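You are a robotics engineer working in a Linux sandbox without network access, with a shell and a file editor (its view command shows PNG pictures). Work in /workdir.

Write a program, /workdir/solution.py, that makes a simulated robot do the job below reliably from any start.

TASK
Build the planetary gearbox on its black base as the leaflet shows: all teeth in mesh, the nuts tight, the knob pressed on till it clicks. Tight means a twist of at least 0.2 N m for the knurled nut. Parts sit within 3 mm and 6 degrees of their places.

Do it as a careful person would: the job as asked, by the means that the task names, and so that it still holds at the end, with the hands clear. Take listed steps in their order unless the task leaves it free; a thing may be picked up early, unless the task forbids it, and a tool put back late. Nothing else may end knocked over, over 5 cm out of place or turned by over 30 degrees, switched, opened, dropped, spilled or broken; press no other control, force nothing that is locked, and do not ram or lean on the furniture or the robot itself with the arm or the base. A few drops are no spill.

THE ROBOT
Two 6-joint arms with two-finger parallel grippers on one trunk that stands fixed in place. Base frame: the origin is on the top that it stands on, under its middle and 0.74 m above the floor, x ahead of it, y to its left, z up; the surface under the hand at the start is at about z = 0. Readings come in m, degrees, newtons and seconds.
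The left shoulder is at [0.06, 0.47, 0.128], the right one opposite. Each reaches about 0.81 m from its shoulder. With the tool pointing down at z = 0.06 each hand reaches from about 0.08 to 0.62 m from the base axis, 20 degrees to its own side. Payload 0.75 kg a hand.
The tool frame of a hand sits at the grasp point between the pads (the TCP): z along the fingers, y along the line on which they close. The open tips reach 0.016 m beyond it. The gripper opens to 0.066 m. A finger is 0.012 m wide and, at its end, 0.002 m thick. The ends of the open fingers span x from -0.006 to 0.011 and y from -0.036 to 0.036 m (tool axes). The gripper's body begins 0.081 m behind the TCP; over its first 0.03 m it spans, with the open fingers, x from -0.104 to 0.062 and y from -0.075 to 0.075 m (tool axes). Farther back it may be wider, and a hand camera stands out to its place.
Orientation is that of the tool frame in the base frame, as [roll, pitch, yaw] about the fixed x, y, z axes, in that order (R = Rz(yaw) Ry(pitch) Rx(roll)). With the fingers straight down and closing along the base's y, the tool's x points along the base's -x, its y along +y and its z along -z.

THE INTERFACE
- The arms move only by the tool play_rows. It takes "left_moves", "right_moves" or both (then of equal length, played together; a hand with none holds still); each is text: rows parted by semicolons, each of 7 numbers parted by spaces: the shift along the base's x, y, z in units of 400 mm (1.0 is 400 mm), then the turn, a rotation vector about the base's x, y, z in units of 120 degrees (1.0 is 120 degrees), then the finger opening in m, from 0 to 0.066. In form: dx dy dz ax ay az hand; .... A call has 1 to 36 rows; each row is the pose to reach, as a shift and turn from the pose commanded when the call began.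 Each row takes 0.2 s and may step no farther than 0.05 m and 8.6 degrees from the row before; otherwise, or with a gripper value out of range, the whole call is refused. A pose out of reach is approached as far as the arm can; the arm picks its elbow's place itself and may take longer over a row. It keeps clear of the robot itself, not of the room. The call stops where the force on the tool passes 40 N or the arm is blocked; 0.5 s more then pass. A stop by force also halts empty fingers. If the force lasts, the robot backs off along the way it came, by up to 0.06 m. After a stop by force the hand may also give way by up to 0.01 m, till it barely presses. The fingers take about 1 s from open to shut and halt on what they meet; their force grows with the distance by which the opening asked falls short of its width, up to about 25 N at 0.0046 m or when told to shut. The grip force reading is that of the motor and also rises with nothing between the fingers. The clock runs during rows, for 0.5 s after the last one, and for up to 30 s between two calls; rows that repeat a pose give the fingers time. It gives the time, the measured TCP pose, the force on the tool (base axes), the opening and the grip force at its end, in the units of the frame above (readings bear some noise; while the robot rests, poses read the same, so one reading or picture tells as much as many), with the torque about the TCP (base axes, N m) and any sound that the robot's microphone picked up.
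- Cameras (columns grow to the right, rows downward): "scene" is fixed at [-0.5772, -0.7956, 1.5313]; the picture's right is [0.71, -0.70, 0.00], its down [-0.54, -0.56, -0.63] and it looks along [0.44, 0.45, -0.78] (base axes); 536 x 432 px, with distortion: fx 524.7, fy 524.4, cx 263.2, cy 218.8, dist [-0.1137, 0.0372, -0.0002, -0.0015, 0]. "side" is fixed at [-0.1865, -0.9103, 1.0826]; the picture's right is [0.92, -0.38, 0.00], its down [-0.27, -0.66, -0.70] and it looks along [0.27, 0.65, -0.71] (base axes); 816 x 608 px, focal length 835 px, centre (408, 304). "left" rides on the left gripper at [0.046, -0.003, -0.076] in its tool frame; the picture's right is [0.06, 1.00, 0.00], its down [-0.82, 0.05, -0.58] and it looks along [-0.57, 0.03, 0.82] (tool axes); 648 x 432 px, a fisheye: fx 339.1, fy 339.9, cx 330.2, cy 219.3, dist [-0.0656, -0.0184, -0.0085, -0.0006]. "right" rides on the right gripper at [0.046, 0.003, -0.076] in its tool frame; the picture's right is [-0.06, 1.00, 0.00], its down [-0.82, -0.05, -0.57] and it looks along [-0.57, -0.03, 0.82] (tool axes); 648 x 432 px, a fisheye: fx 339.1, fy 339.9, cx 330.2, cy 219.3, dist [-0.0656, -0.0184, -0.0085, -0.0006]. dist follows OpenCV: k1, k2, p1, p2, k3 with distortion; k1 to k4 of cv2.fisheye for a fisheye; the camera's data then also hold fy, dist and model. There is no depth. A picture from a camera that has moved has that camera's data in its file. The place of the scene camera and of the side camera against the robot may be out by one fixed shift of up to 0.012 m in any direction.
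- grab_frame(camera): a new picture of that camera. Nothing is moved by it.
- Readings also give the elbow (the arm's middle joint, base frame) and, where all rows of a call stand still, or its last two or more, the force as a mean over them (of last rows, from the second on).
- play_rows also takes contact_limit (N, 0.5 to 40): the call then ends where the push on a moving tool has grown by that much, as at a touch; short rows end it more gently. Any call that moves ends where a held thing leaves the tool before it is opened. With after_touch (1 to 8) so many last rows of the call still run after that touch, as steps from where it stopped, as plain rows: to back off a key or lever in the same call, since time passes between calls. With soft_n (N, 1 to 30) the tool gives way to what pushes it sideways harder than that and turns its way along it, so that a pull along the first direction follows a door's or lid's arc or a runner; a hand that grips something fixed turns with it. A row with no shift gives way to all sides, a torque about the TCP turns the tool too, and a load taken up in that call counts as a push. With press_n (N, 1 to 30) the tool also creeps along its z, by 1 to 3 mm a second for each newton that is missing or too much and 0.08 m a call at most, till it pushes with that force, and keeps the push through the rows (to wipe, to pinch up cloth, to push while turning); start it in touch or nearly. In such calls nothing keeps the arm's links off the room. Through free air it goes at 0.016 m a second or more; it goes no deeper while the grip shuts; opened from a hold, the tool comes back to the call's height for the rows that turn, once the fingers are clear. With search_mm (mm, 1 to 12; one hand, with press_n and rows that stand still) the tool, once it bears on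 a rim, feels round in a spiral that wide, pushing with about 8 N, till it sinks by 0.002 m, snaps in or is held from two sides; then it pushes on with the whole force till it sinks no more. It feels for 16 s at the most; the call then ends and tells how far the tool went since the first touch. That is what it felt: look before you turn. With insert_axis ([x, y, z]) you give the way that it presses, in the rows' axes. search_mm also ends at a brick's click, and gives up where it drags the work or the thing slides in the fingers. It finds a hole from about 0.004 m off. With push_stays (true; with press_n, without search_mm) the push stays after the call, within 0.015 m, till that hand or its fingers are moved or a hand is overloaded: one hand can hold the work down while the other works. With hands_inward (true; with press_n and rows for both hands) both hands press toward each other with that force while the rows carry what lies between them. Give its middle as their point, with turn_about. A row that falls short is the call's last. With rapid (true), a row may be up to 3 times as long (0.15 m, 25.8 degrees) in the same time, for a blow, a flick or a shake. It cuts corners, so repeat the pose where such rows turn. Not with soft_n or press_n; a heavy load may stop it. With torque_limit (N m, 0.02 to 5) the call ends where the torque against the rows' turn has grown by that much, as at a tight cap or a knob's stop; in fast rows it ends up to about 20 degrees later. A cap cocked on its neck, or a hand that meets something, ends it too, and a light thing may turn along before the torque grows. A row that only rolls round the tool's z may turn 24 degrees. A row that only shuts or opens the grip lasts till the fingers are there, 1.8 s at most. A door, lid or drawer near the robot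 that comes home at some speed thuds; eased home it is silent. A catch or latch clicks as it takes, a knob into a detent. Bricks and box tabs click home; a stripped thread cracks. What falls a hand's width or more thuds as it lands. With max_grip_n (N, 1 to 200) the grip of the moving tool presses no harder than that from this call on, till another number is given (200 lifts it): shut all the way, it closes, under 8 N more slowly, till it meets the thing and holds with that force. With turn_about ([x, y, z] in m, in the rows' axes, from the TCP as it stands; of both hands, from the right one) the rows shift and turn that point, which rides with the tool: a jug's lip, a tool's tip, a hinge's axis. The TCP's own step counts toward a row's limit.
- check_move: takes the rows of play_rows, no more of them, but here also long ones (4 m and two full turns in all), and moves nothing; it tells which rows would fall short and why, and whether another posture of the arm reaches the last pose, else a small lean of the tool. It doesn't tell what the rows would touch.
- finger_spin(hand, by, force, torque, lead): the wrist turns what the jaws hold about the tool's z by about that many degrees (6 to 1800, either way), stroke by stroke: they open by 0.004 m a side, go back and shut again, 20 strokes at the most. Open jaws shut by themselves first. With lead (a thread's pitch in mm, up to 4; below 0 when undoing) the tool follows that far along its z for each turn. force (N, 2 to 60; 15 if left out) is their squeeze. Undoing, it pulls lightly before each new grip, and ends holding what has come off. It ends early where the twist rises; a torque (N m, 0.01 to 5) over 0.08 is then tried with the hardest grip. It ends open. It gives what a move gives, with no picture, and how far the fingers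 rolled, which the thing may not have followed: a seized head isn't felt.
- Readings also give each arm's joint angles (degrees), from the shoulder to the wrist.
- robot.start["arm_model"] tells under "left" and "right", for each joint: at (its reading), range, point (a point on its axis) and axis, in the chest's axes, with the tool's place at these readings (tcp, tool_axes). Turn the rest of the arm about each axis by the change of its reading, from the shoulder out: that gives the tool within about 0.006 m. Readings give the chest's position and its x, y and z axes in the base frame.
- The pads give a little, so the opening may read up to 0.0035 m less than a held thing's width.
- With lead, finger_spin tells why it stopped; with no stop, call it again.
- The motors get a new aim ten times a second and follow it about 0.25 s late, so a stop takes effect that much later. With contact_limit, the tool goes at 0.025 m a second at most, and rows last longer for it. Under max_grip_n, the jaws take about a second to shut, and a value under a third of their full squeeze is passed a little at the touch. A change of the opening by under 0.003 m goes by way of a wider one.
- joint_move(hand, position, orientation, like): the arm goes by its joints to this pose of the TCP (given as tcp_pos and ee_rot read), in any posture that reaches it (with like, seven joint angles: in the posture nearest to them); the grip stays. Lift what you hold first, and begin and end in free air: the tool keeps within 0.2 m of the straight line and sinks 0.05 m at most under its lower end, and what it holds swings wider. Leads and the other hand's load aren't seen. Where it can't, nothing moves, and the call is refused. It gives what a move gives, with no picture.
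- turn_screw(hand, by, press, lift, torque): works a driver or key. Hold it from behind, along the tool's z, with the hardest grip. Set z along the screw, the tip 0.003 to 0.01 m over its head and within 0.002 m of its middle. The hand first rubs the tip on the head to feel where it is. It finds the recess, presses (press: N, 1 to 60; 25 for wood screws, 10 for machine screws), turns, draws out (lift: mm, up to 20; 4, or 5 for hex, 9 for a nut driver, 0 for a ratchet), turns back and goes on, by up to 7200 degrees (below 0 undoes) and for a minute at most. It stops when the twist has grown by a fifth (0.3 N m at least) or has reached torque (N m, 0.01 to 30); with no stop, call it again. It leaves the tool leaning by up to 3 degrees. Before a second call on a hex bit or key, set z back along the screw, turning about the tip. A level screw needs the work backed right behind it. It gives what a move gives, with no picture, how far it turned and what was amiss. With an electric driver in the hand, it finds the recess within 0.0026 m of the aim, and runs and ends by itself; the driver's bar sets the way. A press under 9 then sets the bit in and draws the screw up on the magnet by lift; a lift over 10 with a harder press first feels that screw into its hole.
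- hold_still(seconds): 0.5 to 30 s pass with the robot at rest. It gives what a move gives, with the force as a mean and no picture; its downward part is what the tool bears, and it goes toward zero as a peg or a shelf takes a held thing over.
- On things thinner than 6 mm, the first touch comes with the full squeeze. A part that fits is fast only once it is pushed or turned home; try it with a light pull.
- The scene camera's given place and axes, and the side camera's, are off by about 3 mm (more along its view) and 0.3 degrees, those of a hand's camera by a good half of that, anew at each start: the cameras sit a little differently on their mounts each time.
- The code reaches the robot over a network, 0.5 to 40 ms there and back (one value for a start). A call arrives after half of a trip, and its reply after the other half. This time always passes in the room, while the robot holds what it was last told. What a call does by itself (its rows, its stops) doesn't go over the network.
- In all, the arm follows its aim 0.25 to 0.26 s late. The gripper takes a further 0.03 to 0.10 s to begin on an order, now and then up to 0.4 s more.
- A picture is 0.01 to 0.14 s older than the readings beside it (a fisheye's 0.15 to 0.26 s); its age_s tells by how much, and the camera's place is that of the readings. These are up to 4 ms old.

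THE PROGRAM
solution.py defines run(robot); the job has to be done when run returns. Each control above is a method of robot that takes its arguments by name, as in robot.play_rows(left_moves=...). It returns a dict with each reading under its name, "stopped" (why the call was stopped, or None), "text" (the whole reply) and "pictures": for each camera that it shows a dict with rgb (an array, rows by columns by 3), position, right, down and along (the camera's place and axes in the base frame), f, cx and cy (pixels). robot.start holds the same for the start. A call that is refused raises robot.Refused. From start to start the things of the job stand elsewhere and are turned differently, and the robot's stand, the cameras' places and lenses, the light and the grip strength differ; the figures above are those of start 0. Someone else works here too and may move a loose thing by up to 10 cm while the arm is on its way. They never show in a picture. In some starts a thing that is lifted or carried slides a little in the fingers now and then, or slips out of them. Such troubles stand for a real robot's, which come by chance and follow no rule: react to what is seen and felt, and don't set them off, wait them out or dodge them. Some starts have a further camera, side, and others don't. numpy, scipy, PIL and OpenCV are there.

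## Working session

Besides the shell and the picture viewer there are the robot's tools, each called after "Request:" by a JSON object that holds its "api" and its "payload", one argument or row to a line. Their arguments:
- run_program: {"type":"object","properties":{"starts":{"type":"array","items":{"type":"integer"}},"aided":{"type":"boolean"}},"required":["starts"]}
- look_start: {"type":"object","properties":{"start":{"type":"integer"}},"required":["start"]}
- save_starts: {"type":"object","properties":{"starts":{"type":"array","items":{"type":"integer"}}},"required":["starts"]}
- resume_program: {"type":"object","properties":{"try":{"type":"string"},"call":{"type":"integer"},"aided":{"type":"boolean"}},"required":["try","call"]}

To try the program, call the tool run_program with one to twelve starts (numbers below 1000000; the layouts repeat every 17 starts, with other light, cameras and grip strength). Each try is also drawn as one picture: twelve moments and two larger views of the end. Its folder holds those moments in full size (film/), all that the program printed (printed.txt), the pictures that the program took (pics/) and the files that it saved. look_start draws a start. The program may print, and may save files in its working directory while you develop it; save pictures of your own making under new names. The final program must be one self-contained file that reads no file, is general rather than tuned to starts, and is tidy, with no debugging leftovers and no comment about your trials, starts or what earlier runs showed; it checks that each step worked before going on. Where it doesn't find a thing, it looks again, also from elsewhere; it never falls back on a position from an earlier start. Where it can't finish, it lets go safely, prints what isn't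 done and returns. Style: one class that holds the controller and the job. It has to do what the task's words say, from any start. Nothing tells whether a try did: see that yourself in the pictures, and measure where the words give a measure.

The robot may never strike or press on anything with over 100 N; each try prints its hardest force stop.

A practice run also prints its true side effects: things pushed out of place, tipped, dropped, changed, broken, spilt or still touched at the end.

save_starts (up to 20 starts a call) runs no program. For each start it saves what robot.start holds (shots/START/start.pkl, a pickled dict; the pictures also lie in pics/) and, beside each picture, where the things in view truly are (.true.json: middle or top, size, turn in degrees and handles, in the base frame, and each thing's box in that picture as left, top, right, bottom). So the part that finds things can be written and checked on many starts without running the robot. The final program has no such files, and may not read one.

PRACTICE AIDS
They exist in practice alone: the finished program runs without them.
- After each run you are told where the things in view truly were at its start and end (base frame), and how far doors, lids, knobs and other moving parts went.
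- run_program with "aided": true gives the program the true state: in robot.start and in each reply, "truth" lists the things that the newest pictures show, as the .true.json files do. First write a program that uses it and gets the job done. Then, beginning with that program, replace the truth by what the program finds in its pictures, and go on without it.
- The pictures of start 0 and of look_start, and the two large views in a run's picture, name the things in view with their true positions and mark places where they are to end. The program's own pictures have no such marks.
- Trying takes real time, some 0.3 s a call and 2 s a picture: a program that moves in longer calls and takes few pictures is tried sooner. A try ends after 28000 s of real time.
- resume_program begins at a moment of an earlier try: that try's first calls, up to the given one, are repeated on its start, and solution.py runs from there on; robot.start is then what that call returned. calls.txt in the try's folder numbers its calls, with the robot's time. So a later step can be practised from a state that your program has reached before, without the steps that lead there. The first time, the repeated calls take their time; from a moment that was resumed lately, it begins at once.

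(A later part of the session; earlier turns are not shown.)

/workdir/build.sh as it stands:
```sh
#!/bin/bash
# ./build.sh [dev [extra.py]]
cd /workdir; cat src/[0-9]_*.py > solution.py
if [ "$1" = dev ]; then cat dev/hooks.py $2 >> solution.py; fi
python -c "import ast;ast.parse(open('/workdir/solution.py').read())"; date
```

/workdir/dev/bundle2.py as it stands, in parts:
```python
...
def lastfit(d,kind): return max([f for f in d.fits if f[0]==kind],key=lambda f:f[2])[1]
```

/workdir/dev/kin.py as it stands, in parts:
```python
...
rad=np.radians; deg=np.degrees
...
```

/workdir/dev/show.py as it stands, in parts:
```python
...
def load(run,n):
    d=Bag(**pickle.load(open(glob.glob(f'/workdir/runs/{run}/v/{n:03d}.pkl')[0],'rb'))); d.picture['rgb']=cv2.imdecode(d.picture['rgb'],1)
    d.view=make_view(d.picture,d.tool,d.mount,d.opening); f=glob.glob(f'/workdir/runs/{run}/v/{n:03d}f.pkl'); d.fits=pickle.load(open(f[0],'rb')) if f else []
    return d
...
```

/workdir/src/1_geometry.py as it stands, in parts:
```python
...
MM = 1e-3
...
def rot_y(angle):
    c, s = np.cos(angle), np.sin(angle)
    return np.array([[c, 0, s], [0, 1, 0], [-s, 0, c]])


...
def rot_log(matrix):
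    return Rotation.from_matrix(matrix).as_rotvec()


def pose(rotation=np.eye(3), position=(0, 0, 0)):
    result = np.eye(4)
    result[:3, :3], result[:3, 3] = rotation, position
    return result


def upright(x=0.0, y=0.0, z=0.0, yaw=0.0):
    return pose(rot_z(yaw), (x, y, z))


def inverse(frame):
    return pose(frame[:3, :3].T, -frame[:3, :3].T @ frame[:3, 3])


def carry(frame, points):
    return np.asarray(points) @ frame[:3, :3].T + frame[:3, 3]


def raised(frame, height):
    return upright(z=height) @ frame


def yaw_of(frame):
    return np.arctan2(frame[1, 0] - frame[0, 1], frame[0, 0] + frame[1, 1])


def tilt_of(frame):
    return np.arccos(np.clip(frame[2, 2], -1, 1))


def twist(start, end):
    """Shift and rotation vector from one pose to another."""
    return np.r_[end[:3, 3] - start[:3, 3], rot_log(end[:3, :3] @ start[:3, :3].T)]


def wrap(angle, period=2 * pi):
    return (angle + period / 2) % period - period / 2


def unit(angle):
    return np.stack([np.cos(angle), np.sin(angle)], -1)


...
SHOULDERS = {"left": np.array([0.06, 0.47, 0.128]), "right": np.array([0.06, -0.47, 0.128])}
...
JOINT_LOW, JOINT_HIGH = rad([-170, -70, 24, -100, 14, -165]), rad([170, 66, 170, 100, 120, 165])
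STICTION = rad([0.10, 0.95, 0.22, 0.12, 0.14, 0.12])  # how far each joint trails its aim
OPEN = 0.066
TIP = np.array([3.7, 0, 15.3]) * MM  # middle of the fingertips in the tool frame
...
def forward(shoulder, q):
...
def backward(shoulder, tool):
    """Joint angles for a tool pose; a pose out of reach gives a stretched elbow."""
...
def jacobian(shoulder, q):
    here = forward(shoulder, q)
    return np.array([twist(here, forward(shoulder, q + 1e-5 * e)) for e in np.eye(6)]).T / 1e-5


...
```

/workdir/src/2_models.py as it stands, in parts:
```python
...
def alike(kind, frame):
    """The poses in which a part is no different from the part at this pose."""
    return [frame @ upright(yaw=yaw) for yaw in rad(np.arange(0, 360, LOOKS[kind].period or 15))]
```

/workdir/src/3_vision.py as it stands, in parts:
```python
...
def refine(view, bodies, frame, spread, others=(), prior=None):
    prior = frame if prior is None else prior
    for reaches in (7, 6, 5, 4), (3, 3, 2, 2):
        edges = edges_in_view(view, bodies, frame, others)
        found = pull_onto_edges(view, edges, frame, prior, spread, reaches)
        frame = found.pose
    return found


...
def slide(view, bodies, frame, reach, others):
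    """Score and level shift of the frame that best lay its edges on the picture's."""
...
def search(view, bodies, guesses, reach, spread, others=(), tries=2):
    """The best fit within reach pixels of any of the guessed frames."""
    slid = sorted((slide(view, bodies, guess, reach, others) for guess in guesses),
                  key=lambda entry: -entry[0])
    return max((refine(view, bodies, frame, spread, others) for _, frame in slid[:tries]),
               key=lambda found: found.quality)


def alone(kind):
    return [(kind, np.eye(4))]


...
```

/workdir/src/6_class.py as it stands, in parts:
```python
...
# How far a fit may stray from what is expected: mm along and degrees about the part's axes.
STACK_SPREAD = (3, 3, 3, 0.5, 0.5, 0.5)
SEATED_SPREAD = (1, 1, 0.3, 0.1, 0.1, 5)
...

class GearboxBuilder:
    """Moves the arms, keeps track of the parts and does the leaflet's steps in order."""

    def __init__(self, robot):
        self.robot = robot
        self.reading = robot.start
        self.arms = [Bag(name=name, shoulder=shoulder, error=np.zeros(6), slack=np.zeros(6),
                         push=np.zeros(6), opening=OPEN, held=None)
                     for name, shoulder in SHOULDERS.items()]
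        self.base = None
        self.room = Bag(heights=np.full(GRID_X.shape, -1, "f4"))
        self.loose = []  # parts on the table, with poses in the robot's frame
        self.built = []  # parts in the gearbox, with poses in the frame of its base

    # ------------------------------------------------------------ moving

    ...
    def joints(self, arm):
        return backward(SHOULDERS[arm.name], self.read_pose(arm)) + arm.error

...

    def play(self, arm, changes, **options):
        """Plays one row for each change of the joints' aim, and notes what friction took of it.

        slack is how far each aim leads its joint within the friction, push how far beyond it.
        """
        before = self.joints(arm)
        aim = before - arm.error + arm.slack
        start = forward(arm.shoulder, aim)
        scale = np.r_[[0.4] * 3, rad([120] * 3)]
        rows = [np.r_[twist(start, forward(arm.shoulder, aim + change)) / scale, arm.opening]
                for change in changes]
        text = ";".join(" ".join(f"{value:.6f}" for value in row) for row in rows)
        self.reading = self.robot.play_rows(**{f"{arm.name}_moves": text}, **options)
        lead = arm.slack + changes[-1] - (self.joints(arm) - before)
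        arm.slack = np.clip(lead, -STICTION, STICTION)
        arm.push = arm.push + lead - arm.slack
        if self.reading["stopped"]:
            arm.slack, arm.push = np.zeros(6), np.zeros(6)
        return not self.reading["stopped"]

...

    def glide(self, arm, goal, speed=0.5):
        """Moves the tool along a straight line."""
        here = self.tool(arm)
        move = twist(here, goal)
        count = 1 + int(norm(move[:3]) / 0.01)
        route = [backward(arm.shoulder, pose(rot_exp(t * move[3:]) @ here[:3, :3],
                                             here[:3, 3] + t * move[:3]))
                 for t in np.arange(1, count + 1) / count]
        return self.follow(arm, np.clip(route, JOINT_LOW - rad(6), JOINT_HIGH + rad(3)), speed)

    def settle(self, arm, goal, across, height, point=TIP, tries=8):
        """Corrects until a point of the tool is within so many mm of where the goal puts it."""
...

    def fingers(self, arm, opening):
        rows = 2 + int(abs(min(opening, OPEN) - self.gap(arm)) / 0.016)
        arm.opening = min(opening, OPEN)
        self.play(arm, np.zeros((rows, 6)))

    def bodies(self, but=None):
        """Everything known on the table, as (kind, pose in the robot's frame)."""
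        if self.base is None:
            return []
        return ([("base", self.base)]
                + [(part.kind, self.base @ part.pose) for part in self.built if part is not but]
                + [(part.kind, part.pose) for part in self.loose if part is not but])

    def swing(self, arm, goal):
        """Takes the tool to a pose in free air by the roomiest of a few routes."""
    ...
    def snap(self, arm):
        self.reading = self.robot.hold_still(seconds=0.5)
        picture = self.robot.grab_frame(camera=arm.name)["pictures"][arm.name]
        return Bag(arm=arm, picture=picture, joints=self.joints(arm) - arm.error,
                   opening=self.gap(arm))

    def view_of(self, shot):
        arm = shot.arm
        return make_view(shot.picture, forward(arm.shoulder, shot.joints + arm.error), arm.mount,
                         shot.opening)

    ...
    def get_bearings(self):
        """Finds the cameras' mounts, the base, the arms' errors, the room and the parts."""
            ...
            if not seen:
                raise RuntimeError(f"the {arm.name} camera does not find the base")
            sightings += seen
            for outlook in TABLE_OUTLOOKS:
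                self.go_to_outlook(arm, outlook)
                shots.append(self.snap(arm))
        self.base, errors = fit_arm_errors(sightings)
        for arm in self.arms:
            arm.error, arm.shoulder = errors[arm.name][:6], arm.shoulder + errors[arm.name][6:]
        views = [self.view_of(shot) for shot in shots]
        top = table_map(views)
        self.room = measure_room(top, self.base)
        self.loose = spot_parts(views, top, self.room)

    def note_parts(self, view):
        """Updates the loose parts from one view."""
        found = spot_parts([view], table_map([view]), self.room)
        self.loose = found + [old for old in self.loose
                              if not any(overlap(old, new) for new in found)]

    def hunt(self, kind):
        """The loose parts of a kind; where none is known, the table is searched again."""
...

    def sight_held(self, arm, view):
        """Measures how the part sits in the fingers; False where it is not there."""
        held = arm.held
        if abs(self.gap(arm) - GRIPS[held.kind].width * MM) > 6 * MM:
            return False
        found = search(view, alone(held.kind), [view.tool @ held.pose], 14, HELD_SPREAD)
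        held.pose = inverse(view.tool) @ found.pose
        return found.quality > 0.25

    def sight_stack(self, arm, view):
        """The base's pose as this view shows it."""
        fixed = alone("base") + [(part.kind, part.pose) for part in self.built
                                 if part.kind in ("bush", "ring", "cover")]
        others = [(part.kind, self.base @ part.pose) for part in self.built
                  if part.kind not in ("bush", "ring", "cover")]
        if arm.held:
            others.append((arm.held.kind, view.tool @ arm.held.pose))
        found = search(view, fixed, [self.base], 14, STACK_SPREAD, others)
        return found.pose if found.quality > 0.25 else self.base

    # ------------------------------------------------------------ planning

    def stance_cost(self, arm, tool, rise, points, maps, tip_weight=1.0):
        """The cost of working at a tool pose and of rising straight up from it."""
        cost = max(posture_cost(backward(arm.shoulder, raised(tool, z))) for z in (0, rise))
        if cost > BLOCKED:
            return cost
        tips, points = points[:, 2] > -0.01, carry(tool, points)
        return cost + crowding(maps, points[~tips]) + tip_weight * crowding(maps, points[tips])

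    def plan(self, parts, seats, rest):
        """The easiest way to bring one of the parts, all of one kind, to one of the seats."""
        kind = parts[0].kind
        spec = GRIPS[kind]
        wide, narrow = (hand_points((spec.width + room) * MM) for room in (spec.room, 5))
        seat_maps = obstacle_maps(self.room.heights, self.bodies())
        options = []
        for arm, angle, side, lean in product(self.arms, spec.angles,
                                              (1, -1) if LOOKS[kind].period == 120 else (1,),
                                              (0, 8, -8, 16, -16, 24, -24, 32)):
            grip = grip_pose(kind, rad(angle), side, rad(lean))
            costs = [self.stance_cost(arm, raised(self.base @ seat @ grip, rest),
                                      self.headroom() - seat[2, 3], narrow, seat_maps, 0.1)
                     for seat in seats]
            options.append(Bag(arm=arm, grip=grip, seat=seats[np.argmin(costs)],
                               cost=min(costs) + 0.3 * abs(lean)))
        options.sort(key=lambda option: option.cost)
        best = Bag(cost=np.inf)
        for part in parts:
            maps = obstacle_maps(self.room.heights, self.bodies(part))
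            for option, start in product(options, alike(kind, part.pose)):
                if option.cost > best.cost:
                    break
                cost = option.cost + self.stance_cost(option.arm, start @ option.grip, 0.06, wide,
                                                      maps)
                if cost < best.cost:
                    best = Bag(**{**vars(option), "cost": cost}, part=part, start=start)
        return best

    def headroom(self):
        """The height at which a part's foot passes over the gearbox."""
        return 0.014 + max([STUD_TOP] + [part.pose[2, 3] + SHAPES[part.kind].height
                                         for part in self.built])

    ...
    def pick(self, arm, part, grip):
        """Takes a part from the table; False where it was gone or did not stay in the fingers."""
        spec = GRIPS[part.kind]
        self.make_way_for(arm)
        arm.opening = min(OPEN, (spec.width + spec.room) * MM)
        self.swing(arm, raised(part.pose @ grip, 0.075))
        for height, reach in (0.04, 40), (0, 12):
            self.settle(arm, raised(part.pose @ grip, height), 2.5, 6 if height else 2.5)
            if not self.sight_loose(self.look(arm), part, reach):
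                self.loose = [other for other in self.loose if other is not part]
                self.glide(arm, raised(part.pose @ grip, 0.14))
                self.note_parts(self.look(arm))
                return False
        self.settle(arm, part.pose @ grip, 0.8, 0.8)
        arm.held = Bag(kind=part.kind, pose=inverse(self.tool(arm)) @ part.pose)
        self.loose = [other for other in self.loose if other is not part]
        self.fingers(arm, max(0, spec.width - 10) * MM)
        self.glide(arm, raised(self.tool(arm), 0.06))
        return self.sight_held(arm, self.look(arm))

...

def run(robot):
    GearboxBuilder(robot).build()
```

View /tmp/m.png

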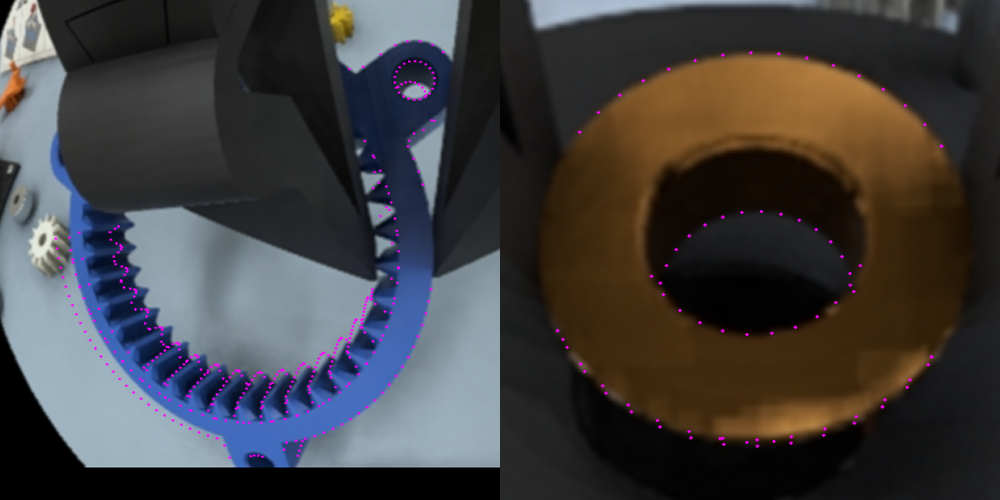

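```bash
cd /workdir && python - <<'E'
s=open('src/6_class.py').read()
def sub(a,b,new):
    global s
    i=s.index(a); j=s.index(b,i); s=s[:i]+new+s[j:]
sub('STACK_SPREAD =','class Gearbox','''STACK_SPREAD = (3, 3, 3, 1, 1, 1)
ROTOR_SPREAD = (0.3, 0.3, 0.3, 0.3, 0.3, 5)
SEATED_SPREAD = (0.2, 0.2, 3, 0.5, 0.5, 5)
LOOSE_SPREAD = (20, 20, 0.3, 0.1, 0.1, 10)
HELD_SPREAD = (1, 0.5, 0.3, 0.3, 1, 3)  # these two in the tool's axes
SLID_SPREAD = (3, 1, 3, 2, 8, 3)

STUD_TOP = 100 * MM
PINCH = pose(position=TIP - [0, 0, 3 * MM])  # where a part pivots between the fingers


''')
s=s.replace('''error=np.zeros(6), slack=np.zeros(6),
                         push=np.zeros(6), opening=OPEN, held=None)
                     for name, shoulder in SHOULDERS.items()]
''','''error=np.zeros(6), opening=OPEN, held=None)
                     for name, shoulder in SHOULDERS.items()]
        for arm in self.arms:
            arm.aim = self.joints(arm)
''')
sub('    def play(','    def glide(','''    def slack(self, arm):
        """How far the joints' aims lead them, as far as friction accounts for it."""
        return np.clip(arm.aim - self.joints(arm), -STICTION, STICTION)

    def push(self, arm):
        """How far the tool is aimed into what it touches; a millimetre is about a newton."""
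        q = self.joints(arm)
        return (jacobian(arm.shoulder, q) @ (arm.aim - q - self.slack(arm)))[:3]

    def play(self, arm, aims, **options):
        """Plays rows through the given joint aims; False where the call was stopped."""
        poses = [forward(arm.shoulder, arm.aim - arm.error)]
        for last, aim in zip([arm.aim, *aims], aims):
            step = twist(poses[-1], forward(arm.shoulder, aim - arm.error))
            count = 1 + int(max(norm(step[:3]) / 0.049, norm(step[3:]) / rad(8.3)))
            poses += [forward(arm.shoulder, q - arm.error)
                      for q in np.linspace(last, aim, count + 1)[1:]]
        scale = np.r_[[0.4] * 3, rad([120] * 3)]
        rows = [np.r_[twist(poses[0], each) / scale, arm.opening] for each in poses[1:]]
        text = ";".join(" ".join(f"{value:.6f}" for value in row) for row in rows)
        self.reading = self.robot.play_rows(**{f"{arm.name}_moves": text}, **options)
        arm.aim = self.joints(arm) if self.reading["stopped"] else aims[-1]
        if arm.held and self.gap(arm) < (GRIPS[arm.held.kind].width - 6) * MM:
            raise InterruptedError(f"the {arm.held.kind} has left the fingers")
        return not self.reading["stopped"]

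    def follow(self, arm, route, speed=1.0, touching=False):
        """Moves through joint waypoints, easing in and out, with each aim set past the friction.

        In free air, a lead beyond the friction is an error of the reckoning and is forgotten.
        """
        here, slack = self.joints(arm), self.slack(arm)
        if not touching:
            arm.aim = here + slack
        push = arm.aim - here - slack
        fine = np.vstack([np.linspace(a, b, 7)[:-1] for a, b in zip([here, *route], route)]
                         + [route[-1]])
        poses = [forward(arm.shoulder, q) for q in fine]
        steps = np.array([twist(a, b) for a, b in zip(poses, poses[1:])])
        way = np.r_[0, np.cumsum(np.maximum(norm(steps[:, :3], axis=1) / 0.042,
                                            norm(steps[:, 3:], axis=1) / rad(7.4)) + 1e-9)]
        pace = np.r_[0.3, np.ones(int(way[-1] / speed + 0.3)), 0.6, 0.25]
        marks = np.cumsum(pace) / pace.sum() * way[-1]
        path = np.array([np.interp(marks, way, column) for column in fine.T]).T
        aims = []
        for last, q in zip([here, *path], path):
            heading = np.clip((q - last) / rad(0.04), -1, 1)
            slack = slack + heading * STICTION - abs(heading) * slack
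            aims.append(q + slack + push)
        return all(self.play(arm, piece) for piece in np.array_split(aims, 1 + len(aims) // 23))

''')
s=s.replace('def glide(self, arm, goal, speed=0.5):','def glide(self, arm, goal, speed=0.5, touching=False):')
s=s.replace('''        return self.follow(arm, np.clip(route, JOINT_LOW - rad(6), JOINT_HIGH + rad(3)), speed)''','''        route = np.clip(route, JOINT_LOW - rad(6), JOINT_HIGH + rad(3))
        return self.follow(arm, route, speed, touching)''')
sub('    def fingers(','    def bodies(','''    def fingers(self, arm, opening):
        arm.opening = min(opening, OPEN)
        self.play(arm, [arm.aim] * (2 + int(abs(arm.opening - self.gap(arm)) / 0.016)))

''')
sub('    def sight_held(','    # ------------------------------------------------------------ planning','''    def sight_held(self, arm, view):
        """Measures how the part sits in the fingers, in which it may have slid or pivoted."""
        held = arm.held
        body, pinch = [(held.kind, inverse(PINCH) @ held.pose)], view.tool @ PINCH
        found = search(view, body, [pinch], 10, HELD_SPREAD)
        most = 12 if found.quality > 0.45 else 54
        slid = search(view, body, [pinch @ pose(rot_y(rad(angle)))
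                                   for angle in range(-most, most + 1, 6)], 30, SLID_SPREAD, tries=3)
        for _ in range(2):
            slid = refine(view, body, slid.pose, SLID_SPREAD)
        if slid.quality > found.quality + 0.03:
            found = slid
        if found.quality > 0.25:
            held.pose = inverse(view.tool) @ found.pose @ body[0][1]

    def sight_stack(self, arm, view):
        """Measures the base's pose as this arm sees it, and how far the gears have turned."""
        fixed = [part for part in self.built if part.kind in ("bush", "ring", "cover")]
        found = search(view, alone("base") + [(part.kind, part.pose) for part in fixed],
                       [arm.base, self.base], 16, STACK_SPREAD, self.screens(arm, view, fixed)[1:])
        if found.quality > 0.25:
            arm.base = found.pose
        if self.rotor:
            self.sight_rotor(arm, view)

    def screens(self, arm, view, but):
        """What may hide these parts of the gearbox: the base, its other parts and a held one."""
        screens = [("base", arm.base)] + [(part.kind, arm.base @ part.pose) for part in self.built
                                          if all(part is not other for other in but)]
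        return screens + ([(arm.held.kind, view.tool @ arm.held.pose)] if arm.held else [])

    def sight_rotor(self, arm, view):
        """Follows the topmost carrier and its gears, which turn at a touch."""
        screens = self.screens(arm, view, self.rotor)
        hub = upright(*self.rotor[0].pose[:3, 3])

        def rolled(angle):
            spin = {"planet": -3 * angle, "sun": 3 * angle}
            return [(part.kind, inverse(hub) @ part.pose @ upright(yaw=spin.get(part.kind, 0)))
                    for part in self.rotor]

        def best(angles):
            slid = [(slide(view, rolled(angle), frame, 2, screens)[0], angle, frame) for angle in angles
                    for frame in [arm.base @ upright(z=hub[2, 3], yaw=angle)]]
            return max((refine(view, rolled(angle), frame, ROTOR_SPREAD, screens)
                        for _, angle, frame in sorted(slid, key=lambda entry: -entry[0])[:2]),
                       key=lambda fit: fit.quality)

        found = best(rad(np.arange(-6, 7, 2)))
        if found.quality < 0.35:
            found = best(rad(np.arange(-60, 61, 2)))
        if found.quality > 0.3 and found.support > 60:
            moved = inverse(arm.base) @ found.pose
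            for part, (_, at) in zip(self.rotor, rolled(yaw_of(moved))):
                part.pose = upright(*moved[:2, 3], hub[2, 3], yaw_of(moved)) @ at

''')
s=s.replace('''        self.built = []  # parts in the gearbox, with poses in the frame of its base
''','''        self.built = []  # parts in the gearbox, with poses in the frame of its base
        self.rotor = []  # of these, the topmost carrier and the gears on it
''')
s=s.replace('''            arm.error, arm.shoulder = errors[arm.name][:6], arm.shoulder + errors[arm.name][6:]
''','''            arm.error, arm.shoulder = errors[arm.name][:6], arm.shoulder + errors[arm.name][6:]
            arm.aim, arm.base = arm.aim + arm.error, self.base
''')
s=s.replace('cost=min(costs) + 0.3 * abs(lean)))','cost=min(costs) + 0.45 * abs(lean) + 0.1 * lean))')
sub('        self.settle(arm, part.pose @ grip, 0.8, 0.8)','def run(robot)','''        self.settle(arm, part.pose @ grip, 1, 1.2)
        held = Bag(kind=part.kind, pose=inverse(self.tool(arm)) @ part.pose)
        self.loose = [other for other in self.loose if other is not part]
        self.fingers(arm, max(0, spec.width - 10) * MM)
        arm.held = held
        held.pose[1, 3] = inverse(grip)[1, 3]
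        self.glide(arm, raised(self.tool(arm), 0.05))
        self.sight_held(arm, self.look(arm))
        return True

    def ease(self, arm):
        """Takes back what the aim has been pushed beyond the hand's place."""
        if norm(self.push(arm)) > MM:
            self.play(arm, np.linspace(arm.aim, self.joints(arm) + self.slack(arm), 3)[1:])

    def lower(self, arm, goal, entry, rest):
        """Lowers the held part toward the tool pose goal, feeling its way with a light push.

        The part meets its seat entry above the goal, and is to stop rest above it.
        """
        point = arm.held.pose[:3, 3]
        foot = pose(position=carry(goal, point))
        probe, stalls = np.eye(4), 0
        for _ in range(45):
            *aside, left = carry(self.tool(arm), point) - foot[:3, 3]
            if left < rest + MM or stalls > 8:
                break
            touching, inside = left < entry + 1.5 * MM, left < entry - 5 * MM
            spare = (9 if inside else 5) * MM + touching * self.push(arm)[2]
            step = np.clip(spare, 0, min(left - rest, (7 if inside else 3) * MM))
            if spare < 1.5 * MM:
                stalls += 1
                probe = upright(*(0.6 + 0.15 * stalls) * MM * unit(2.4 * stalls), 0,
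                                0.6 * MM / SHAPES[arm.held.kind].radius * np.sin(1.7 * stalls))
            elif inside:
                probe = upright(*0.5 * np.array(aside))
            elif left > entry + 8 * MM:
                step = left - entry - 5 * MM
            self.glide(arm, raised(foot @ probe @ inverse(foot) @ goal, left - step), 0.2, touching)
        self.ease(arm)

    def insert(self, arm, seats, seat, rim, rest):
        """Brings the held part over a seat and lowers it in; gives that seat, or None if it fails."""
        held = arm.held
        entry = rim - seat[2, 3]
        self.swing(arm, raised(arm.base @ seat @ inverse(held.pose), self.headroom() - seat[2, 3]))
        lowered = False
        for _ in range(11):
            view = self.look(arm)
            self.sight_held(arm, view)
            self.sight_stack(arm, view)
            seat = nearest(seats(), seat)
            goal = arm.base @ seat @ inverse(held.pose)
            off = inverse(arm.base @ seat) @ view.tool @ held.pose
            if (off[2, 3] < max(rest + 2 * MM, min(entry - 7 * MM, 0.01)) and tilt_of(off) < rad(7)
                    and norm(off[:2, 3]) < 3 * MM):
                return seat
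            if lowered:
                self.glide(arm, raised(view.tool, entry + 9 * MM - off[2, 3]), 0.3)
                lowered = False
            elif off[2, 3] > entry + 0.022 or norm(off[:2, 3]) > 5 * MM or tilt_of(off) > rad(4):
                self.settle(arm, raised(goal, max(off[2, 3] - 2 * MM, entry + 0.01)), 2.5, 4)
                self.settle(arm, raised(goal, entry + 0.011), 2, 4)
            else:
                self.lower(arm, goal, entry, rest)
                lowered = True
        return None

    def release(self, arm):
        arm.held = None
        self.fingers(arm, self.gap(arm) + 7 * MM)
        tool = self.tool(arm)
        self.glide(arm, raised(tool, max(0.03, self.headroom() + 0.01 - carry(tool, TIP)[2])), 0.3)

    def inspect(self, arm, part):
        """Measures the part just put in; gives its pose in the frame of its seat."""
        self.fingers(arm, OPEN)
        view = self.look(arm)
        self.sight_stack(arm, view)
        seat, screens = arm.base @ part.pose, self.screens(arm, view, [part])
        fits = [refine(view, alone(part.kind), seat @ upright(z=z), SEATED_SPREAD, screens)
                for z in (0, 0.004, 0.008)]
        return inverse(seat) @ max(fits, key=lambda fit: fit.quality).pose

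    def fit_part(self, kind, places, rim, rest=1 * MM):
        """Puts a part of a kind into one of places(), whose rim is at the given height."""
        def seats():
            return [seat for place in places() for seat in alike(kind, place)]

        for _ in range(4):
            parts = self.hunt(kind)
            if not parts:
                raise RuntimeError(f"no {kind} is to be found")
            way = self.plan(parts, seats(), rest)
            way.part.pose = way.start
            try:
                if not self.pick(way.arm, way.part, way.grip):
                    continue
                seat = self.insert(way.arm, seats, way.seat, rim, rest)
            except InterruptedError:
                way.arm.held = None
                self.release(way.arm)
                self.fingers(way.arm, OPEN)
                self.note_parts(self.look(way.arm))
                continue
            if seat is None:
                raise RuntimeError("no insert")
            if kind == "nut":
                self.screw(way.arm, seat)
            if kind == "knob":
                self.press(way.arm, seat)
            part = Bag(kind=kind, pose=seat)
            self.built.append(part)
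            if "carrier" in kind:
                self.rotor = [part]
            elif kind in ("planet", "sun"):
                self.rotor.append(part)
            self.release(way.arm)
            off = self.inspect(way.arm, part)
            if kind in ("ring", "cover"):
                part.pose = seat @ upright(*off[:2, 3], 0, yaw_of(off))
            return part
        raise RuntimeError(f"the {kind} would not go in")

    # ------------------------------------------------------------ the leaflet

    def build_stage(self, carrier, floor, level):
        """Adds a ring on the floor and three planets at the level; gives the place of their sun."""
        ring = self.fit_part("ring", lambda: [upright(z=floor)], STUD_TOP)
        gap = yaw_of(ring.pose) + rad(5)

        def free_pins():
            pins = carry(carrier.pose, np.c_[0.985 * PINS * MM, np.zeros(3)])[:, :2]
            return [upright(*pin, level, 3 * gap - 2 * yaw_of(carrier.pose)) for pin in pins
                    if all(norm(pin - part.pose[:2, 3]) > 0.012 for part in self.rotor)]

        for _ in range(3):
            self.fit_part("planet", free_pins, floor + 24 * MM, 5 * MM)
        return lambda: upright(*carrier.pose[:2, 3], level,
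                               4 * yaw_of(carrier.pose) - 3 * gap + rad(15))

    def build(self):
        def between_studs(place):
            return [place @ upright(yaw=rad(30) * np.round(2 - yaw_of(place) / rad(30)))]

        def free_studs():
            return [upright(*stud, 84 * MM) for stud in STUDS * MM
                    if all(norm(stud - part.pose[:2, 3]) > 0.012 for part in self.built)]

        self.get_bearings()
        self.fit_part("bush", lambda: [upright(z=16 * MM)], 30 * MM, 5.5 * MM)
        carrier = self.fit_part("output carrier", lambda: between_studs(upright(z=17.5 * MM)),
                                32 * MM, 2 * MM)
        sun_place = self.build_stage(carrier, 30 * MM, 37 * MM)
        carrier = self.fit_part("middle carrier", lambda: between_studs(sun_place()), 53 * MM)
        sun_place = self.build_stage(carrier, 54 * MM, 60 * MM)
        self.fit_part("sun", lambda: [sun_place()], 76 * MM)
        self.rotor = []
        self.fit_part("cover", lambda: [upright(z=78 * MM)], 111 * MM)
        for _ in range(3):
            self.fit_part("nut", free_studs, STUD_TOP, 13 * MM)
        self.fit_part("knob", lambda: [upright(z=100 * MM)], 111 * MM, 4 * MM)


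''')
open('src/6_class.py','w').write(s)
s=open('src/1_geometry.py').read()
s=s.replace('''def wrap(''','''def nearest(frames, frame):
    return min(frames, key=lambda other: norm((other - frame)[:3] * [0.01, 0.01, 0.01, 1]))


def wrap(''')
open('src/1_geometry.py','w').write(s)
s=open('src/3_vision.py').read()
s=s.replace("for reaches in (7, 6, 5, 4), (3, 3, 2, 2):","for reaches in (8, 6, 5, 4), (3, 3, 2, 2):")
open('src/3_vision.py','w').write(s)
E
cat > dev/hooks.py <<'E'


# ---- dev hooks
import time as _time, traceback as _tb, pickle as _pk, os as _os, copy as _copy
cv2.setNumThreads(1)
np.set_printoptions(suppress=True, linewidth=200, formatter={'float_kind': lambda x: '%.1f' % x})
_LOG = open('dev.txt', 'w', buffering=1); _os.makedirs('v', exist_ok=True)
_CUR = Bag(n=0, fits=[], depth=0, view=None, best={})
def _log(*a): print(' ' * _CUR.depth, *a, file=_LOG)
def _p(T): return f'{T[:3,3]*1e3}r{deg(rot_log(T[:3,:3]))}'
def _tw(a, b): t = twist(a, b); return f'{t[:3]*1e3}r{deg(t[3:])}'
_refine0 = refine
def refine(view, bodies, frame, *a, **k):
    f = _refine0(view, bodies, frame, *a, **k); kind = bodies[0][0]
    if view is _CUR.view and f.quality > _CUR.best.get(kind, (0, 0, -1))[2]: _CUR.best[kind] = (kind, f.pose @ bodies[0][1], f.quality, f.support)
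    return f
def _q(kind):
    b = _CUR.best.pop(kind, None)
    if b is None: return 'q-'
    _CUR.fits.append(b[:3]); _pk.dump(_CUR.fits, open(f'v/{_CUR.n:03d}f.pkl', 'wb'))
    return f'#{_CUR.n} q{b[2]:.2f}/{b[3]:.0f}'
class _Robot:
    def __init__(s, robot): s.r = robot; s.start = robot.start; s.Refused = robot.Refused; s.calls = 0
    def __getattr__(s, name):
        def f(**k):
            r = getattr(s.r, name)(**k); s.calls += 1
            x = [l for l in r['text'].split('\n') if l.strip() and not l.startswith(('t:', 'left_', 'right_', 'chest', 'left joints', 'right joints')) and 'stops so far' not in l]
            if name not in ('grab_frame', 'hold_still') and (x or r['stopped']) or 'sound' in r['text']: _log('!!', name, r.get('t'), r['stopped'], x)
            return r
        return f
class Dev(GearboxBuilder):
    ctx = ''; goal = None
    def play(s, arm, aims, **o):
        r = super().play(arm, aims, **o)
        if s.ctx in ('lower',) and arm.held: _log('.', (carry(s.tool(arm), arm.held.pose[:3, 3]) - carry(s.goal, arm.held.pose[:3, 3])) * 1e3, 'p', s.push(arm) * 1e3, 'F', np.array(s.reading[arm.name + '_force']))
        return r
    def lower(s, arm, goal, *a, **k):
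        s.goal = goal; return super().lower(arm, goal, *a, **k)
    def look(s, arm):
        shot = s.snap(arm); v = s.view_of(shot); _CUR.n += 1; _CUR.fits = []; _CUR.view = v; _CUR.best = {}
        pic = {**shot.picture, 'rgb': cv2.imencode('.png', shot.picture['rgb'])[1]}
        _pk.dump(dict(picture=pic, tool=v.tool, mount=arm.mount, opening=shot.opening, hand=arm.name, base=s.base, arm=arm, built=s.built, rotor=s.rotor, loose=s.loose, held=arm.held, truth=s.reading.get('truth')), open(f'v/{_CUR.n:03d}.pkl', 'wb'))
        return v
    def dump(s):
        _pk.dump({k: v for k, v in vars(s).items() if k not in ('robot', 'reading')}, open(f'v/state{s.robot.calls:04d}.pkl', 'wb'))
def _wrap(name, after=lambda s, r, *a, **k: r, quiet=False, before=None):
    f = getattr(Dev, name, None)
    if f is None: return
    def g(s, *a, **k):
        if not quiet: _log(f'{name} t={s.reading["t"]:.0f} c={s.robot.calls}', *[x if isinstance(x, str) else getattr(x, 'name', getattr(x, 'kind', '')) for x in a if isinstance(x, (str, Bag))])
        was = before(s, *a, **k) if before else None
        _CUR.depth += not quiet; c = s.robot.calls; old = s.ctx; s.ctx = name
        try: r = f(s, *a, **k)
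        except InterruptedError as e: _log('!!INT', name, e); raise
        finally: _CUR.depth -= not quiet; s.ctx = old
        s.was = was; x = after(s, r, *a, **k)
        if x is not None: _log(f'={name}' + (f'[{s.robot.calls-c}]' if s.robot.calls > c else ''), x)
        return r
    setattr(Dev, name, g)
_wrap('get_bearings', lambda s, r: (_p(s.base), [str(deg(a.error)) for a in s.arms], ' '.join(sorted(p.kind[:2] for p in s.loose))))
_wrap('plan', lambda s, r, *a, **k: r and f'{r.arm.name} cost {r.cost:.0f} from {r.start[:2,3]*1e3} lean {deg(np.arctan2(r.grip[2,0],-r.grip[2,2]))*-1:.0f} q {deg(backward(r.arm.shoulder, r.start@r.grip)).astype(int)} -> {deg(backward(r.arm.shoulder, s.base@r.seat@r.grip)).astype(int)}', True)
_wrap('settle', lambda s, r, arm, goal, ac, h, point=TIP, *a, **k: f'{r} ({ac},{h}) ' + _tw(goal @ pose(position=point), s.tool(arm) @ pose(position=point)) if ac < 1.1 or not r else None, True)
_wrap('sight_loose', lambda s, r, view, part, *a: f'{_q(part.kind)} {_tw(s.was, part.pose)} z{part.pose[2,3]*1e3:.1f}', True, lambda s, view, part, *a: part.pose.copy())
_wrap('sight_held', lambda s, r, arm, view: f'{_q(arm.held.kind)} {_p(inverse(PINCH)@arm.held.pose@inverse(s.was)@PINCH)} gap {s.gap(arm)*1e3:.1f}', True, lambda s, arm, view: arm.held.pose.copy())
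_wrap('sight_stack', lambda s, r, arm, view: f'{_q("base")} {_tw(s.was, arm.base)}' + (f' part {_p(inverse(arm.base)@view.tool@arm.held.pose)[:-1].split("r")[0]} tilt {deg(tilt_of(inverse(arm.base)@view.tool@arm.held.pose)):.1f}' if arm.held else ''), True, lambda s, arm, view: arm.base.copy())
_wrap('sight_rotor', lambda s, r, arm, view: f'{_q(s.rotor[0].kind)} {_p(s.rotor[0].pose)}', True)
_wrap('lower', lambda s, r, *a, **k: None)
_wrap('inspect', lambda s, r, arm, part, *a: f'{_q(part.kind)} {r if np.ndim(r) < 2 else _p(r)}')
_wrap('fingers', lambda s, r, arm, o: f'{o*1e3:.1f} -> {s.gap(arm)*1e3:.1f} {s.reading[arm.name+"_grasp_force"]}N' if o < s.gap(arm) - .002 else None, True)
_wrap('pick'); _wrap('insert', lambda s, r, *a, **k: r is not None)
_wrap('fit_part', lambda *a, **k: None, False, lambda s, *a, **k: s.dump())
_wrap('note_parts', lambda s, r, *a: ' '.join(sorted(p.kind[:2] for p in s.loose)), True)
def _main(d): d.build()
def run(robot):
    d = Dev(_Robot(robot)); t0 = _time.time()
    try: _main(d)
    except Exception: _log(_tb.format_exc()); print(_tb.format_exc()[-150:])
    finally: print('built', len(d.built), 'real %.0f cpu %.0f' % (_time.time() - t0, _time.process_time()))
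E
cat > /tmp/c.py <<'E'
exec(open('/workdir/dev/bundle2.py').read())
g=GearboxBuilder.__new__(GearboxBuilder)
for n in (24,25,30,31,36,37,54,55):
    d=load('011_start12',n); v=d.view; t0=time.time()
    g.base=d.base@upright(z=.002); g.built=[Bag(kind=p.kind,pose=raised(p.pose,.002)) for p in d.built]; g.rotor=[p for p in g.built if 'carrier' in p.kind][-1:]
    arm=Bag(base=g.base,held=d.held); y0=yaw_of(g.rotor[0].pose)
    g.sight_held(arm,v); g.sight_stack(arm,v); P=inverse(arm.base)@v.tool@arm.held.pose; P0=inverse(lastfit(d,'base')@upright(z=-.002))@lastfit(d,'planet')
    print(n,'new',P[:3,3]*1e3,norm(P[:2,3])*1e3,deg(tilt_of(P)).round(1),'old',P0[:3,3]*1e3,norm(P0[:2,3])*1e3,deg(tilt_of(P0)).round(1),'carrier',g.rotor[0].pose[:2,3]*1e3,deg(yaw_of(g.rotor[0].pose)-y0).round(1),round(time.time()-t0,1))
E
python /tmp/c.py; cat dev/t_spot.py; ls /tmp/cal.pkl
```

```text
24 new [ 13.11  28.98 116.5 ] 31.804927054608857 2.1 old [ 12.57  28.32 117.28] 30.986846285524148 1.5 carrier [-0.23  0.61] -0.0 0.2
25 new [12.67 27.51 60.69] 30.283561897156456 0.4 old [12.12 26.9  61.21] 29.503777728190673 1.0 carrier [-0.33  0.55] 0.1 0.2
30 new [-27.93  -7.12 100.26] 28.819531458002484 1.8 old [-28.19  -6.93 101.12] 29.028294683780828 1.7 carrier [ 0.07 -0.46] -2.0 0.3
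31 new [-30.45  -2.92  58.89] 30.585517945590542 0.6 old [-30.65  -2.96  59.72] 30.796807925136854 0.6 carrier [-0.3  -0.72] 0.5 0.2
36 new [ 18.   -28.24 100.25] 33.49030122733984 3.5 old [ 18.08 -28.34 101.28] 33.610906434251554 3.8 carrier [0. 0.] 0.0 0.4
37 new [ 17.2  -25.03  60.94] 30.371761663601944 0.6 old [ 17.45 -25.11  61.6 ] 30.57757275405114 0.9 carrier [ 0.94 -0.38] 0.9 0.3
54 new [ 21.48  25.91 107.64] 33.65595759578633 0.7 old [ 20.76  25.27 108.44] 32.70553268401004 0.3 carrier [-0.09 -1.04] -0.3 0.3
55 new [17.38 25.01 85.33] 30.455738749294575 0.6 old [16.88 24.09 86.09] 29.417854231896108 1.8 carrier [ 0.23 -0.92] 2.4 0.3
exec(open('/workdir/dev/lib.py').read())
ALL,_=pickle.load(open('/tmp/cal.pkl','rb')); RES={}
for n in map(int,sys.argv[1:]):
    S=oldshots(f'010_start{n}'); E,base,M=ALL[n]; t0=time.time()
    V=[make_view(x.picture,forward(SHOULDERS[x.hand]+E[x.hand][6:],backward(SHOULDERS[x.hand],x.tool)+E[x.hand][:6]),M[x.hand],OPEN) for x in S]
    top=table_map(V); room=measure_room(top,base); t1=time.time(); P=spot_parts(V,top,room); T=truth(n)
    ok=lambda p,k,t:p.kind==k and norm(p.pose[:2,3]-t[:2,3])<.018
    print(n,'%.1f %.1f'%(t1-t0,time.time()-t1),'leaflet cells',((room.heights>0)&(room.heights<1)&(GRID_X>.3)).sum(),'missed',[(k,t[:2,3]) for k,t in T if not any(ok(p,k,t) for p in P)],'extra',[(p.kind,p.pose[:2,3],round(float(p.quality),2)) for p in P if not any(ok(p,k,t) for k,t in T)])
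    pickle.dump((base,room,P),open(f'/tmp/scene{n}.pkl','wb'))
/tmp/cal.pkl
```

```bash
cd /workdir && python - <<'E'
s=open('src/6_class.py').read()
s=s.replace('''            pins = carry(carrier.pose, np.c_[0.985 * PINS * MM, np.zeros(3)])[:, :2]
''','''            pins = carry(carrier.pose, np.c_[PINS * MM, np.zeros(3)])[:, :2] - ring.pose[:2, 3]
            pins = ring.pose[:2, 3] + 29.6 * MM * pins / norm(pins, axis=1)[:, None]
''').replace("upright(*carrier.pose[:2, 3], level,","upright(*carrier.pose[:2, 3] / 2, level,")
open('src/6_class.py','w').write(s)
E
python dev/t_spot.py 0 1 2 3 5 & python dev/t_spot.py 6 7 9 12 16; wait
cat > dev/x_nut.py <<'E'
def _screw(s, arm, seat):
    def rep(tag):
        v = s.look(arm); s.sight_stack(arm, v)
        t = [(x['centre'], x['yaw'], x['tilt']) for x in s.robot.r.grab_frame(camera='scene').get('truth', []) if x['name'] == 'knurled nut' and x['centre'][2] > .03]
        _log(tag, _p(inverse(arm.base @ seat) @ v.tool @ pose(rot_y(pi))), deg(s.joints(arm)), s.gap(arm), s.reading[arm.name + '_wrist_torque'], t)
    rep('before'); arm.held = None
    for kw in dict(by=360, lead=1.25, torque=.25), dict(by=720, lead=1.25, torque=.25), dict(by=1800, lead=1.25, torque=.25):
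        s.reading = s.robot.finger_spin(hand=arm.name, **kw); _log(s.reading['text']); rep(str(kw))
    raise RuntimeError('end')
Dev.screw = _screw
def _main(d):
    d.get_bearings()
    d.fit_part("nut", lambda: [upright(*stud, 84 * MM) for stud in STUDS * MM], STUD_TOP, 13 * MM)
E
./build.sh dev dev/x_nut.py
```

```text
0 1.4 6.6 leaflet cells 12900 missed [] extra [('knob', array([ 0.35, -0.23]), 0.75)]
1 0.9 5.1 leaflet cells 13680 missed [] extra [('knob', array([ 0.23, -0.01]), 0.71)]
2 0.9 4.2 leaflet cells 12825 missed [] extra [('knob', array([ 0.29, -0.23]), 0.72)]
3 1.1 4.6 leaflet cells 13542 missed [] extra [('knob', array([ 0.42, -0.31]), 0.74), ('nut', array([0.68, 0.16]), 0.31)]
5 1.0 7.2 leaflet cells 12900 missed [('nut', array([ 0.53, -0.34]))] extra [('knob', array([0.29, 0.08]), 0.75)]
6 1.4 6.0 leaflet cells 13072 missed [('nut', array([ 0.47, -0.05]))] extra [('knob', array([0.33, 0.17]), 0.71)]
7 0.9 5.7 leaflet cells 12654 missed [] extra [('knob', array([ 0.46, -0.05]), 0.72), ('planet', array([0.71, 0.18]), 0.39), ('nut', array([0.57, 0.15]), 0.3)]
9 0.9 4.9 leaflet cells 13072 missed [] extra [('knob', array([ 0.47, -0.15]), 0.72)]
12 1.1 5.9 leaflet cells 12384 missed [] extra [('knob', array([0.48, 0.05]), 0.71)]
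16 1.0 6.9 leaflet cells 13167 missed [] extra [('knob', array([ 0.39, -0.16]), 0.75)]
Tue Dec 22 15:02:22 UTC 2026
```

Request:
{"api": "run_program", "payload": {
  "starts": [12],
  "aided": true
}}

```text
start 12: the program ran to its end; ended at 338 s after 102 calls; force stops 0; side effects: none; picture: runs/013_start12/film.png
truly, at the start (base frame, m): bronze bush middle [0.282, 0.074, 0.008], turned 171.0 degrees; output carrier middle [0.123, 0.158, 0.017], turned -76.0 degrees; middle carrier middle [0.458, -0.144, 0.019], turned -52.0 degrees; planet gear middle [0.177, 0.324, 0.008], turned -89.0 degrees; planet gear middle [0.187, 0.011, 0.008], turned 154.0 degrees; planet gear middle [0.497, -0.016, 0.008], turned 178.0 degrees; planet gear middle [0.145, -0.343, 0.008], turned 178.0 degrees; planet gear middle [0.125, -0.075, 0.008], turned -15.0 degrees; planet gear middle [0.21, -0.414, 0.008], turned -36.0 degrees; ring gear middle [0.375, 0.39, 0.012], turned -141.0 degrees; ring gear middle [0.399, -0.324, 0.012], turned -152.0 degrees; sun gear middle [0.069, -0.186, 0.026], turned 21.0 degrees; gearbox cover middle [0.436, 0.169, 0.009], turned -16.0 degrees; knurled nut middle [0.37, 0.045, 0.008], turned -94.0 degrees; knurled nut middle [0.267, -0.185, 0.008], turned -87.0 degrees; knurled nut middle [0.655, -0.289, 0.008], turned 126.0 degrees
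truly, at the end (base frame, m): bronze bush middle [0.282, 0.074, 0.008], turned 171.0 degrees; output carrier middle [0.123, 0.158, 0.017], turned -76.0 degrees; middle carrier middle [0.458, -0.144, 0.019], turned -52.0 degrees; planet gear middle [0.177, 0.324, 0.008], turned -89.0 degrees; planet gear middle [0.187, 0.011, 0.008], turned 154.0 degrees; planet gear middle [0.497, -0.016, 0.008], turned 178.0 degrees; planet gear middle [0.145, -0.343, 0.008], turned 178.0 degrees; planet gear middle [0.125, -0.075, 0.008], turned -15.0 degrees; planet gear middle [0.21, -0.414, 0.008], turned -36.0 degrees; ring gear middle [0.375, 0.39, 0.012], turned -141.0 degrees; ring gear middle [0.399, -0.324, 0.012], turned -152.0 degrees; sun gear middle [0.069, -0.186, 0.026], turned 21.0 degrees; gearbox cover middle [0.436, 0.169, 0.009], turned -16.0 degrees; knurled nut middle [0.37, 0.045, 0.008], turned -94.0 degrees; knurled nut middle [0.316, -0.106, 0.098], turned -154.0 degrees; knurled nut middle [0.655, -0.289, 0.008], turned 126.0 degrees
   self.screw(way.arm, seat)
    ~~~~~~~~~~^^^^^^^^^^^^^^^
  File "solution.py", line 1395, in _screw
    raise RuntimeError('end')
RuntimeError: end

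built 0 real 329 cpu 15
```

```bash
cd /workdir && cat runs/013*/dev.txt | grep -vE "^(left|right|chest|t:)" | cut -c1-330 | head -90
```

```text
 get_bearings t=0 c=0
 =get_bearings[52] ('[342.6 -51.0 0.0]r[0.0 0.0 -0.6]', ['[0.0 0.0 0.0 0.4 3.2 1.9]', '[0.0 0.1 0.0 -0.9 0.6 1.3]'], 'bu co kn mi nu nu nu nu ou pl pl pl pl pl pl ri ri su')
 fit_part t=62 c=52 nut
  =plan right cost 1 from [259.8 -184.5] lean 0 q [ 54  11 117   0  51 -36] -> [54 19 86  0 73 -4]
  pick t=62 c=52 right nut
   =sight_loose #1 q0.33/105 [-0.0 0.9 -0.1]r[-0.0 0.0 7.8] z-0.1
   =sight_loose #2 q0.27/112 [0.0 0.0 0.0]r[0.0 0.0 0.0] z-0.1
   =note_parts bu co kn mi nu nu nu nu nu ou pl pl pl pl pl pl ri ri su
  =pick[12] False
  =plan right cost 1 from [259.9 -183.5] lean 0 q [ 53  11 116   0  51  31] -> [54 19 86  0 73 -4]
  pick t=83 c=64 right nut
   =sight_loose #4 q0.50/163 [0.5 -0.6 -0.1]r[-0.0 -0.0 -3.9] z-0.3
   =sight_loose #5 q0.31/133 [0.4 0.1 0.4]r[0.0 0.0 -5.9] z0.2
   =settle[1] True (1,1.2) [0.4 -0.5 -0.6]r[-0.3 -0.1 0.2]
   =fingers[1] 16.0 -> 24.5 26.8N
   =sight_held #6 q0.33/103 [0.1 -0.1 0.2]r[0.0 1.9 -0.1] gap 24.5
  =pick[15] True
  insert t=103 c=79 right
   =sight_held #7 q0.48/147 [0.4 -0.2 -0.6]r[-0.1 -0.3 0.3] gap 24.5
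   =sight_stack #7 q0.68/918 [-1.4 0.3 1.7]r[-0.3 0.4 -0.1] part [-32.3 -55.6 112.0] tilt 1.1
   lower t=107 c=82 right
    . [-0.1 1.6 16.7] p [-0.6 -1.5 -2.3] F [0.1 1.3 3.8]
    . [-0.0 0.0 9.2] p [-0.2 -1.2 2.6] F [7.9 13.8 1.2]
    . [-0.2 -0.3 8.8] p [-0.0 -0.0 -0.0] F [6.1 9.5 1.5]
   =sight_held #8 q0.56/176 [0.3 0.1 -0.9]r[-0.2 -4.7 -1.0] gap 24.1
   =sight_stack #8 q0.64/962 [0.2 0.2 0.3]r[0.3 -0.0 -0.0] part [-32.7 -55.8 93.6] tilt 4.1
  =insert[8] True
  =sight_stack #9 q0.65/972 [0.0 -0.1 0.0]r[-0.0 -0.0 -0.0] part [-32.7 -55.9 93.6] tilt 4.1
  before [-0.6 4.0 32.1]r[0.5 -1.1 90.4] [54.8 18.9 86.0 0.0 74.3 -4.8] 0.0241 [-0.15, 0.15, -0.01] [([0.315, -0.107, 0.102], -43.0, 3)]
  !! finger_spin 183.9 None ['fingers rolled: 163.0', 'strokes: 5']
  t: 183.9
fingers rolled: 163.0
strokes: 5
  =sight_stack #10 q0.62/727 [-0.1 0.7 0.2]r[0.5 -0.6 0.1]
  {'by': 360, 'lead': 1.25, 'torque': 0.25} [0.8 3.0 2.8]r[-0.9 1.0 -92.2] [54.2 20.5 89.4 1.4 69.6 176.5] 0.0657 [0.02, -0.05, -0.05] [([0.316, -0.106, 0.099], 147.0, 0)]
  !! finger_spin 256.0 the grip shut on nothing ['fingers rolled: 27.0', 'strokes: 2', 'stopped: the grip shut on nothing']
  t: 256.0
fingers rolled: 27.0
strokes: 2
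stopped: the grip shut on nothing
  =sight_stack #11 q0.57/634 [-0.4 -0.2 -0.5]r[-0.1 0.4 0.1]
  {'by': 720, 'lead': 1.25, 'torque': 0.25} [-1.4 0.1 -13.1]r[-1.8 1.4 -1.9] [54.2 22.5 89.7 1.7 69.6 86.1] 0.0109 [-0.21, 0.19, 0.02] [([0.315, -0.106, 0.099], 113.0, 0)]
  !! finger_spin 336.9 the grip shut on nothing ['fingers rolled: 264.0', 'strokes: 3', 'stopped: the grip shut on nothing']
  t: 336.9
fingers rolled: 264.0
strokes: 3
stopped: the grip shut on nothing
  =sight_stack #12 q0.54/658 [-0.0 0.4 -0.0]r[-0.5 0.4 0.0]
  {'by': 1800, 'lead': 1.25, 'torque': 0.25} [-0.5 -0.1 -29.8]r[-1.3 1.8 14.9] [54.1 24.1 90.4 2.0 67.8 68.9] 0.0078 [-0.11, 0.21, 0.02] [([0.316, -0.106, 0.098], -154.0, 0)]
 Traceback (most recent call last):
  File "solution.py", line 1384, in run
    try: _main(d)
         ~~~~~^^^
  File "solution.py", line 1399, in _main
    d.fit_part("nut", lambda: [upright(*stud, 84 * MM) for stud in STUDS * MM], STUD_TOP, 13 * MM)
    ~~~~~~~~~~^^^^^^^^^^^^^^^^^^^^^^^^^^^^^^^^^^^^^^^^^^^^^^^^^^^^^^^^^^^^^^^^^^^^^^^^^^^^^^^^^^^^
  File "solution.py", line 1361, in g
    try: r = f(s, *a, **k)
             ~^^^^^^^^^^^^
  File "solution.py", line 1250, in fit_part
    self.screw(way.arm, seat)
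    ~~~~~~~~~~^^^^^^^^^^^^^^^
  File "solution.py", line 1395, in _screw
    raise RuntimeError('end')
RuntimeError: end
```

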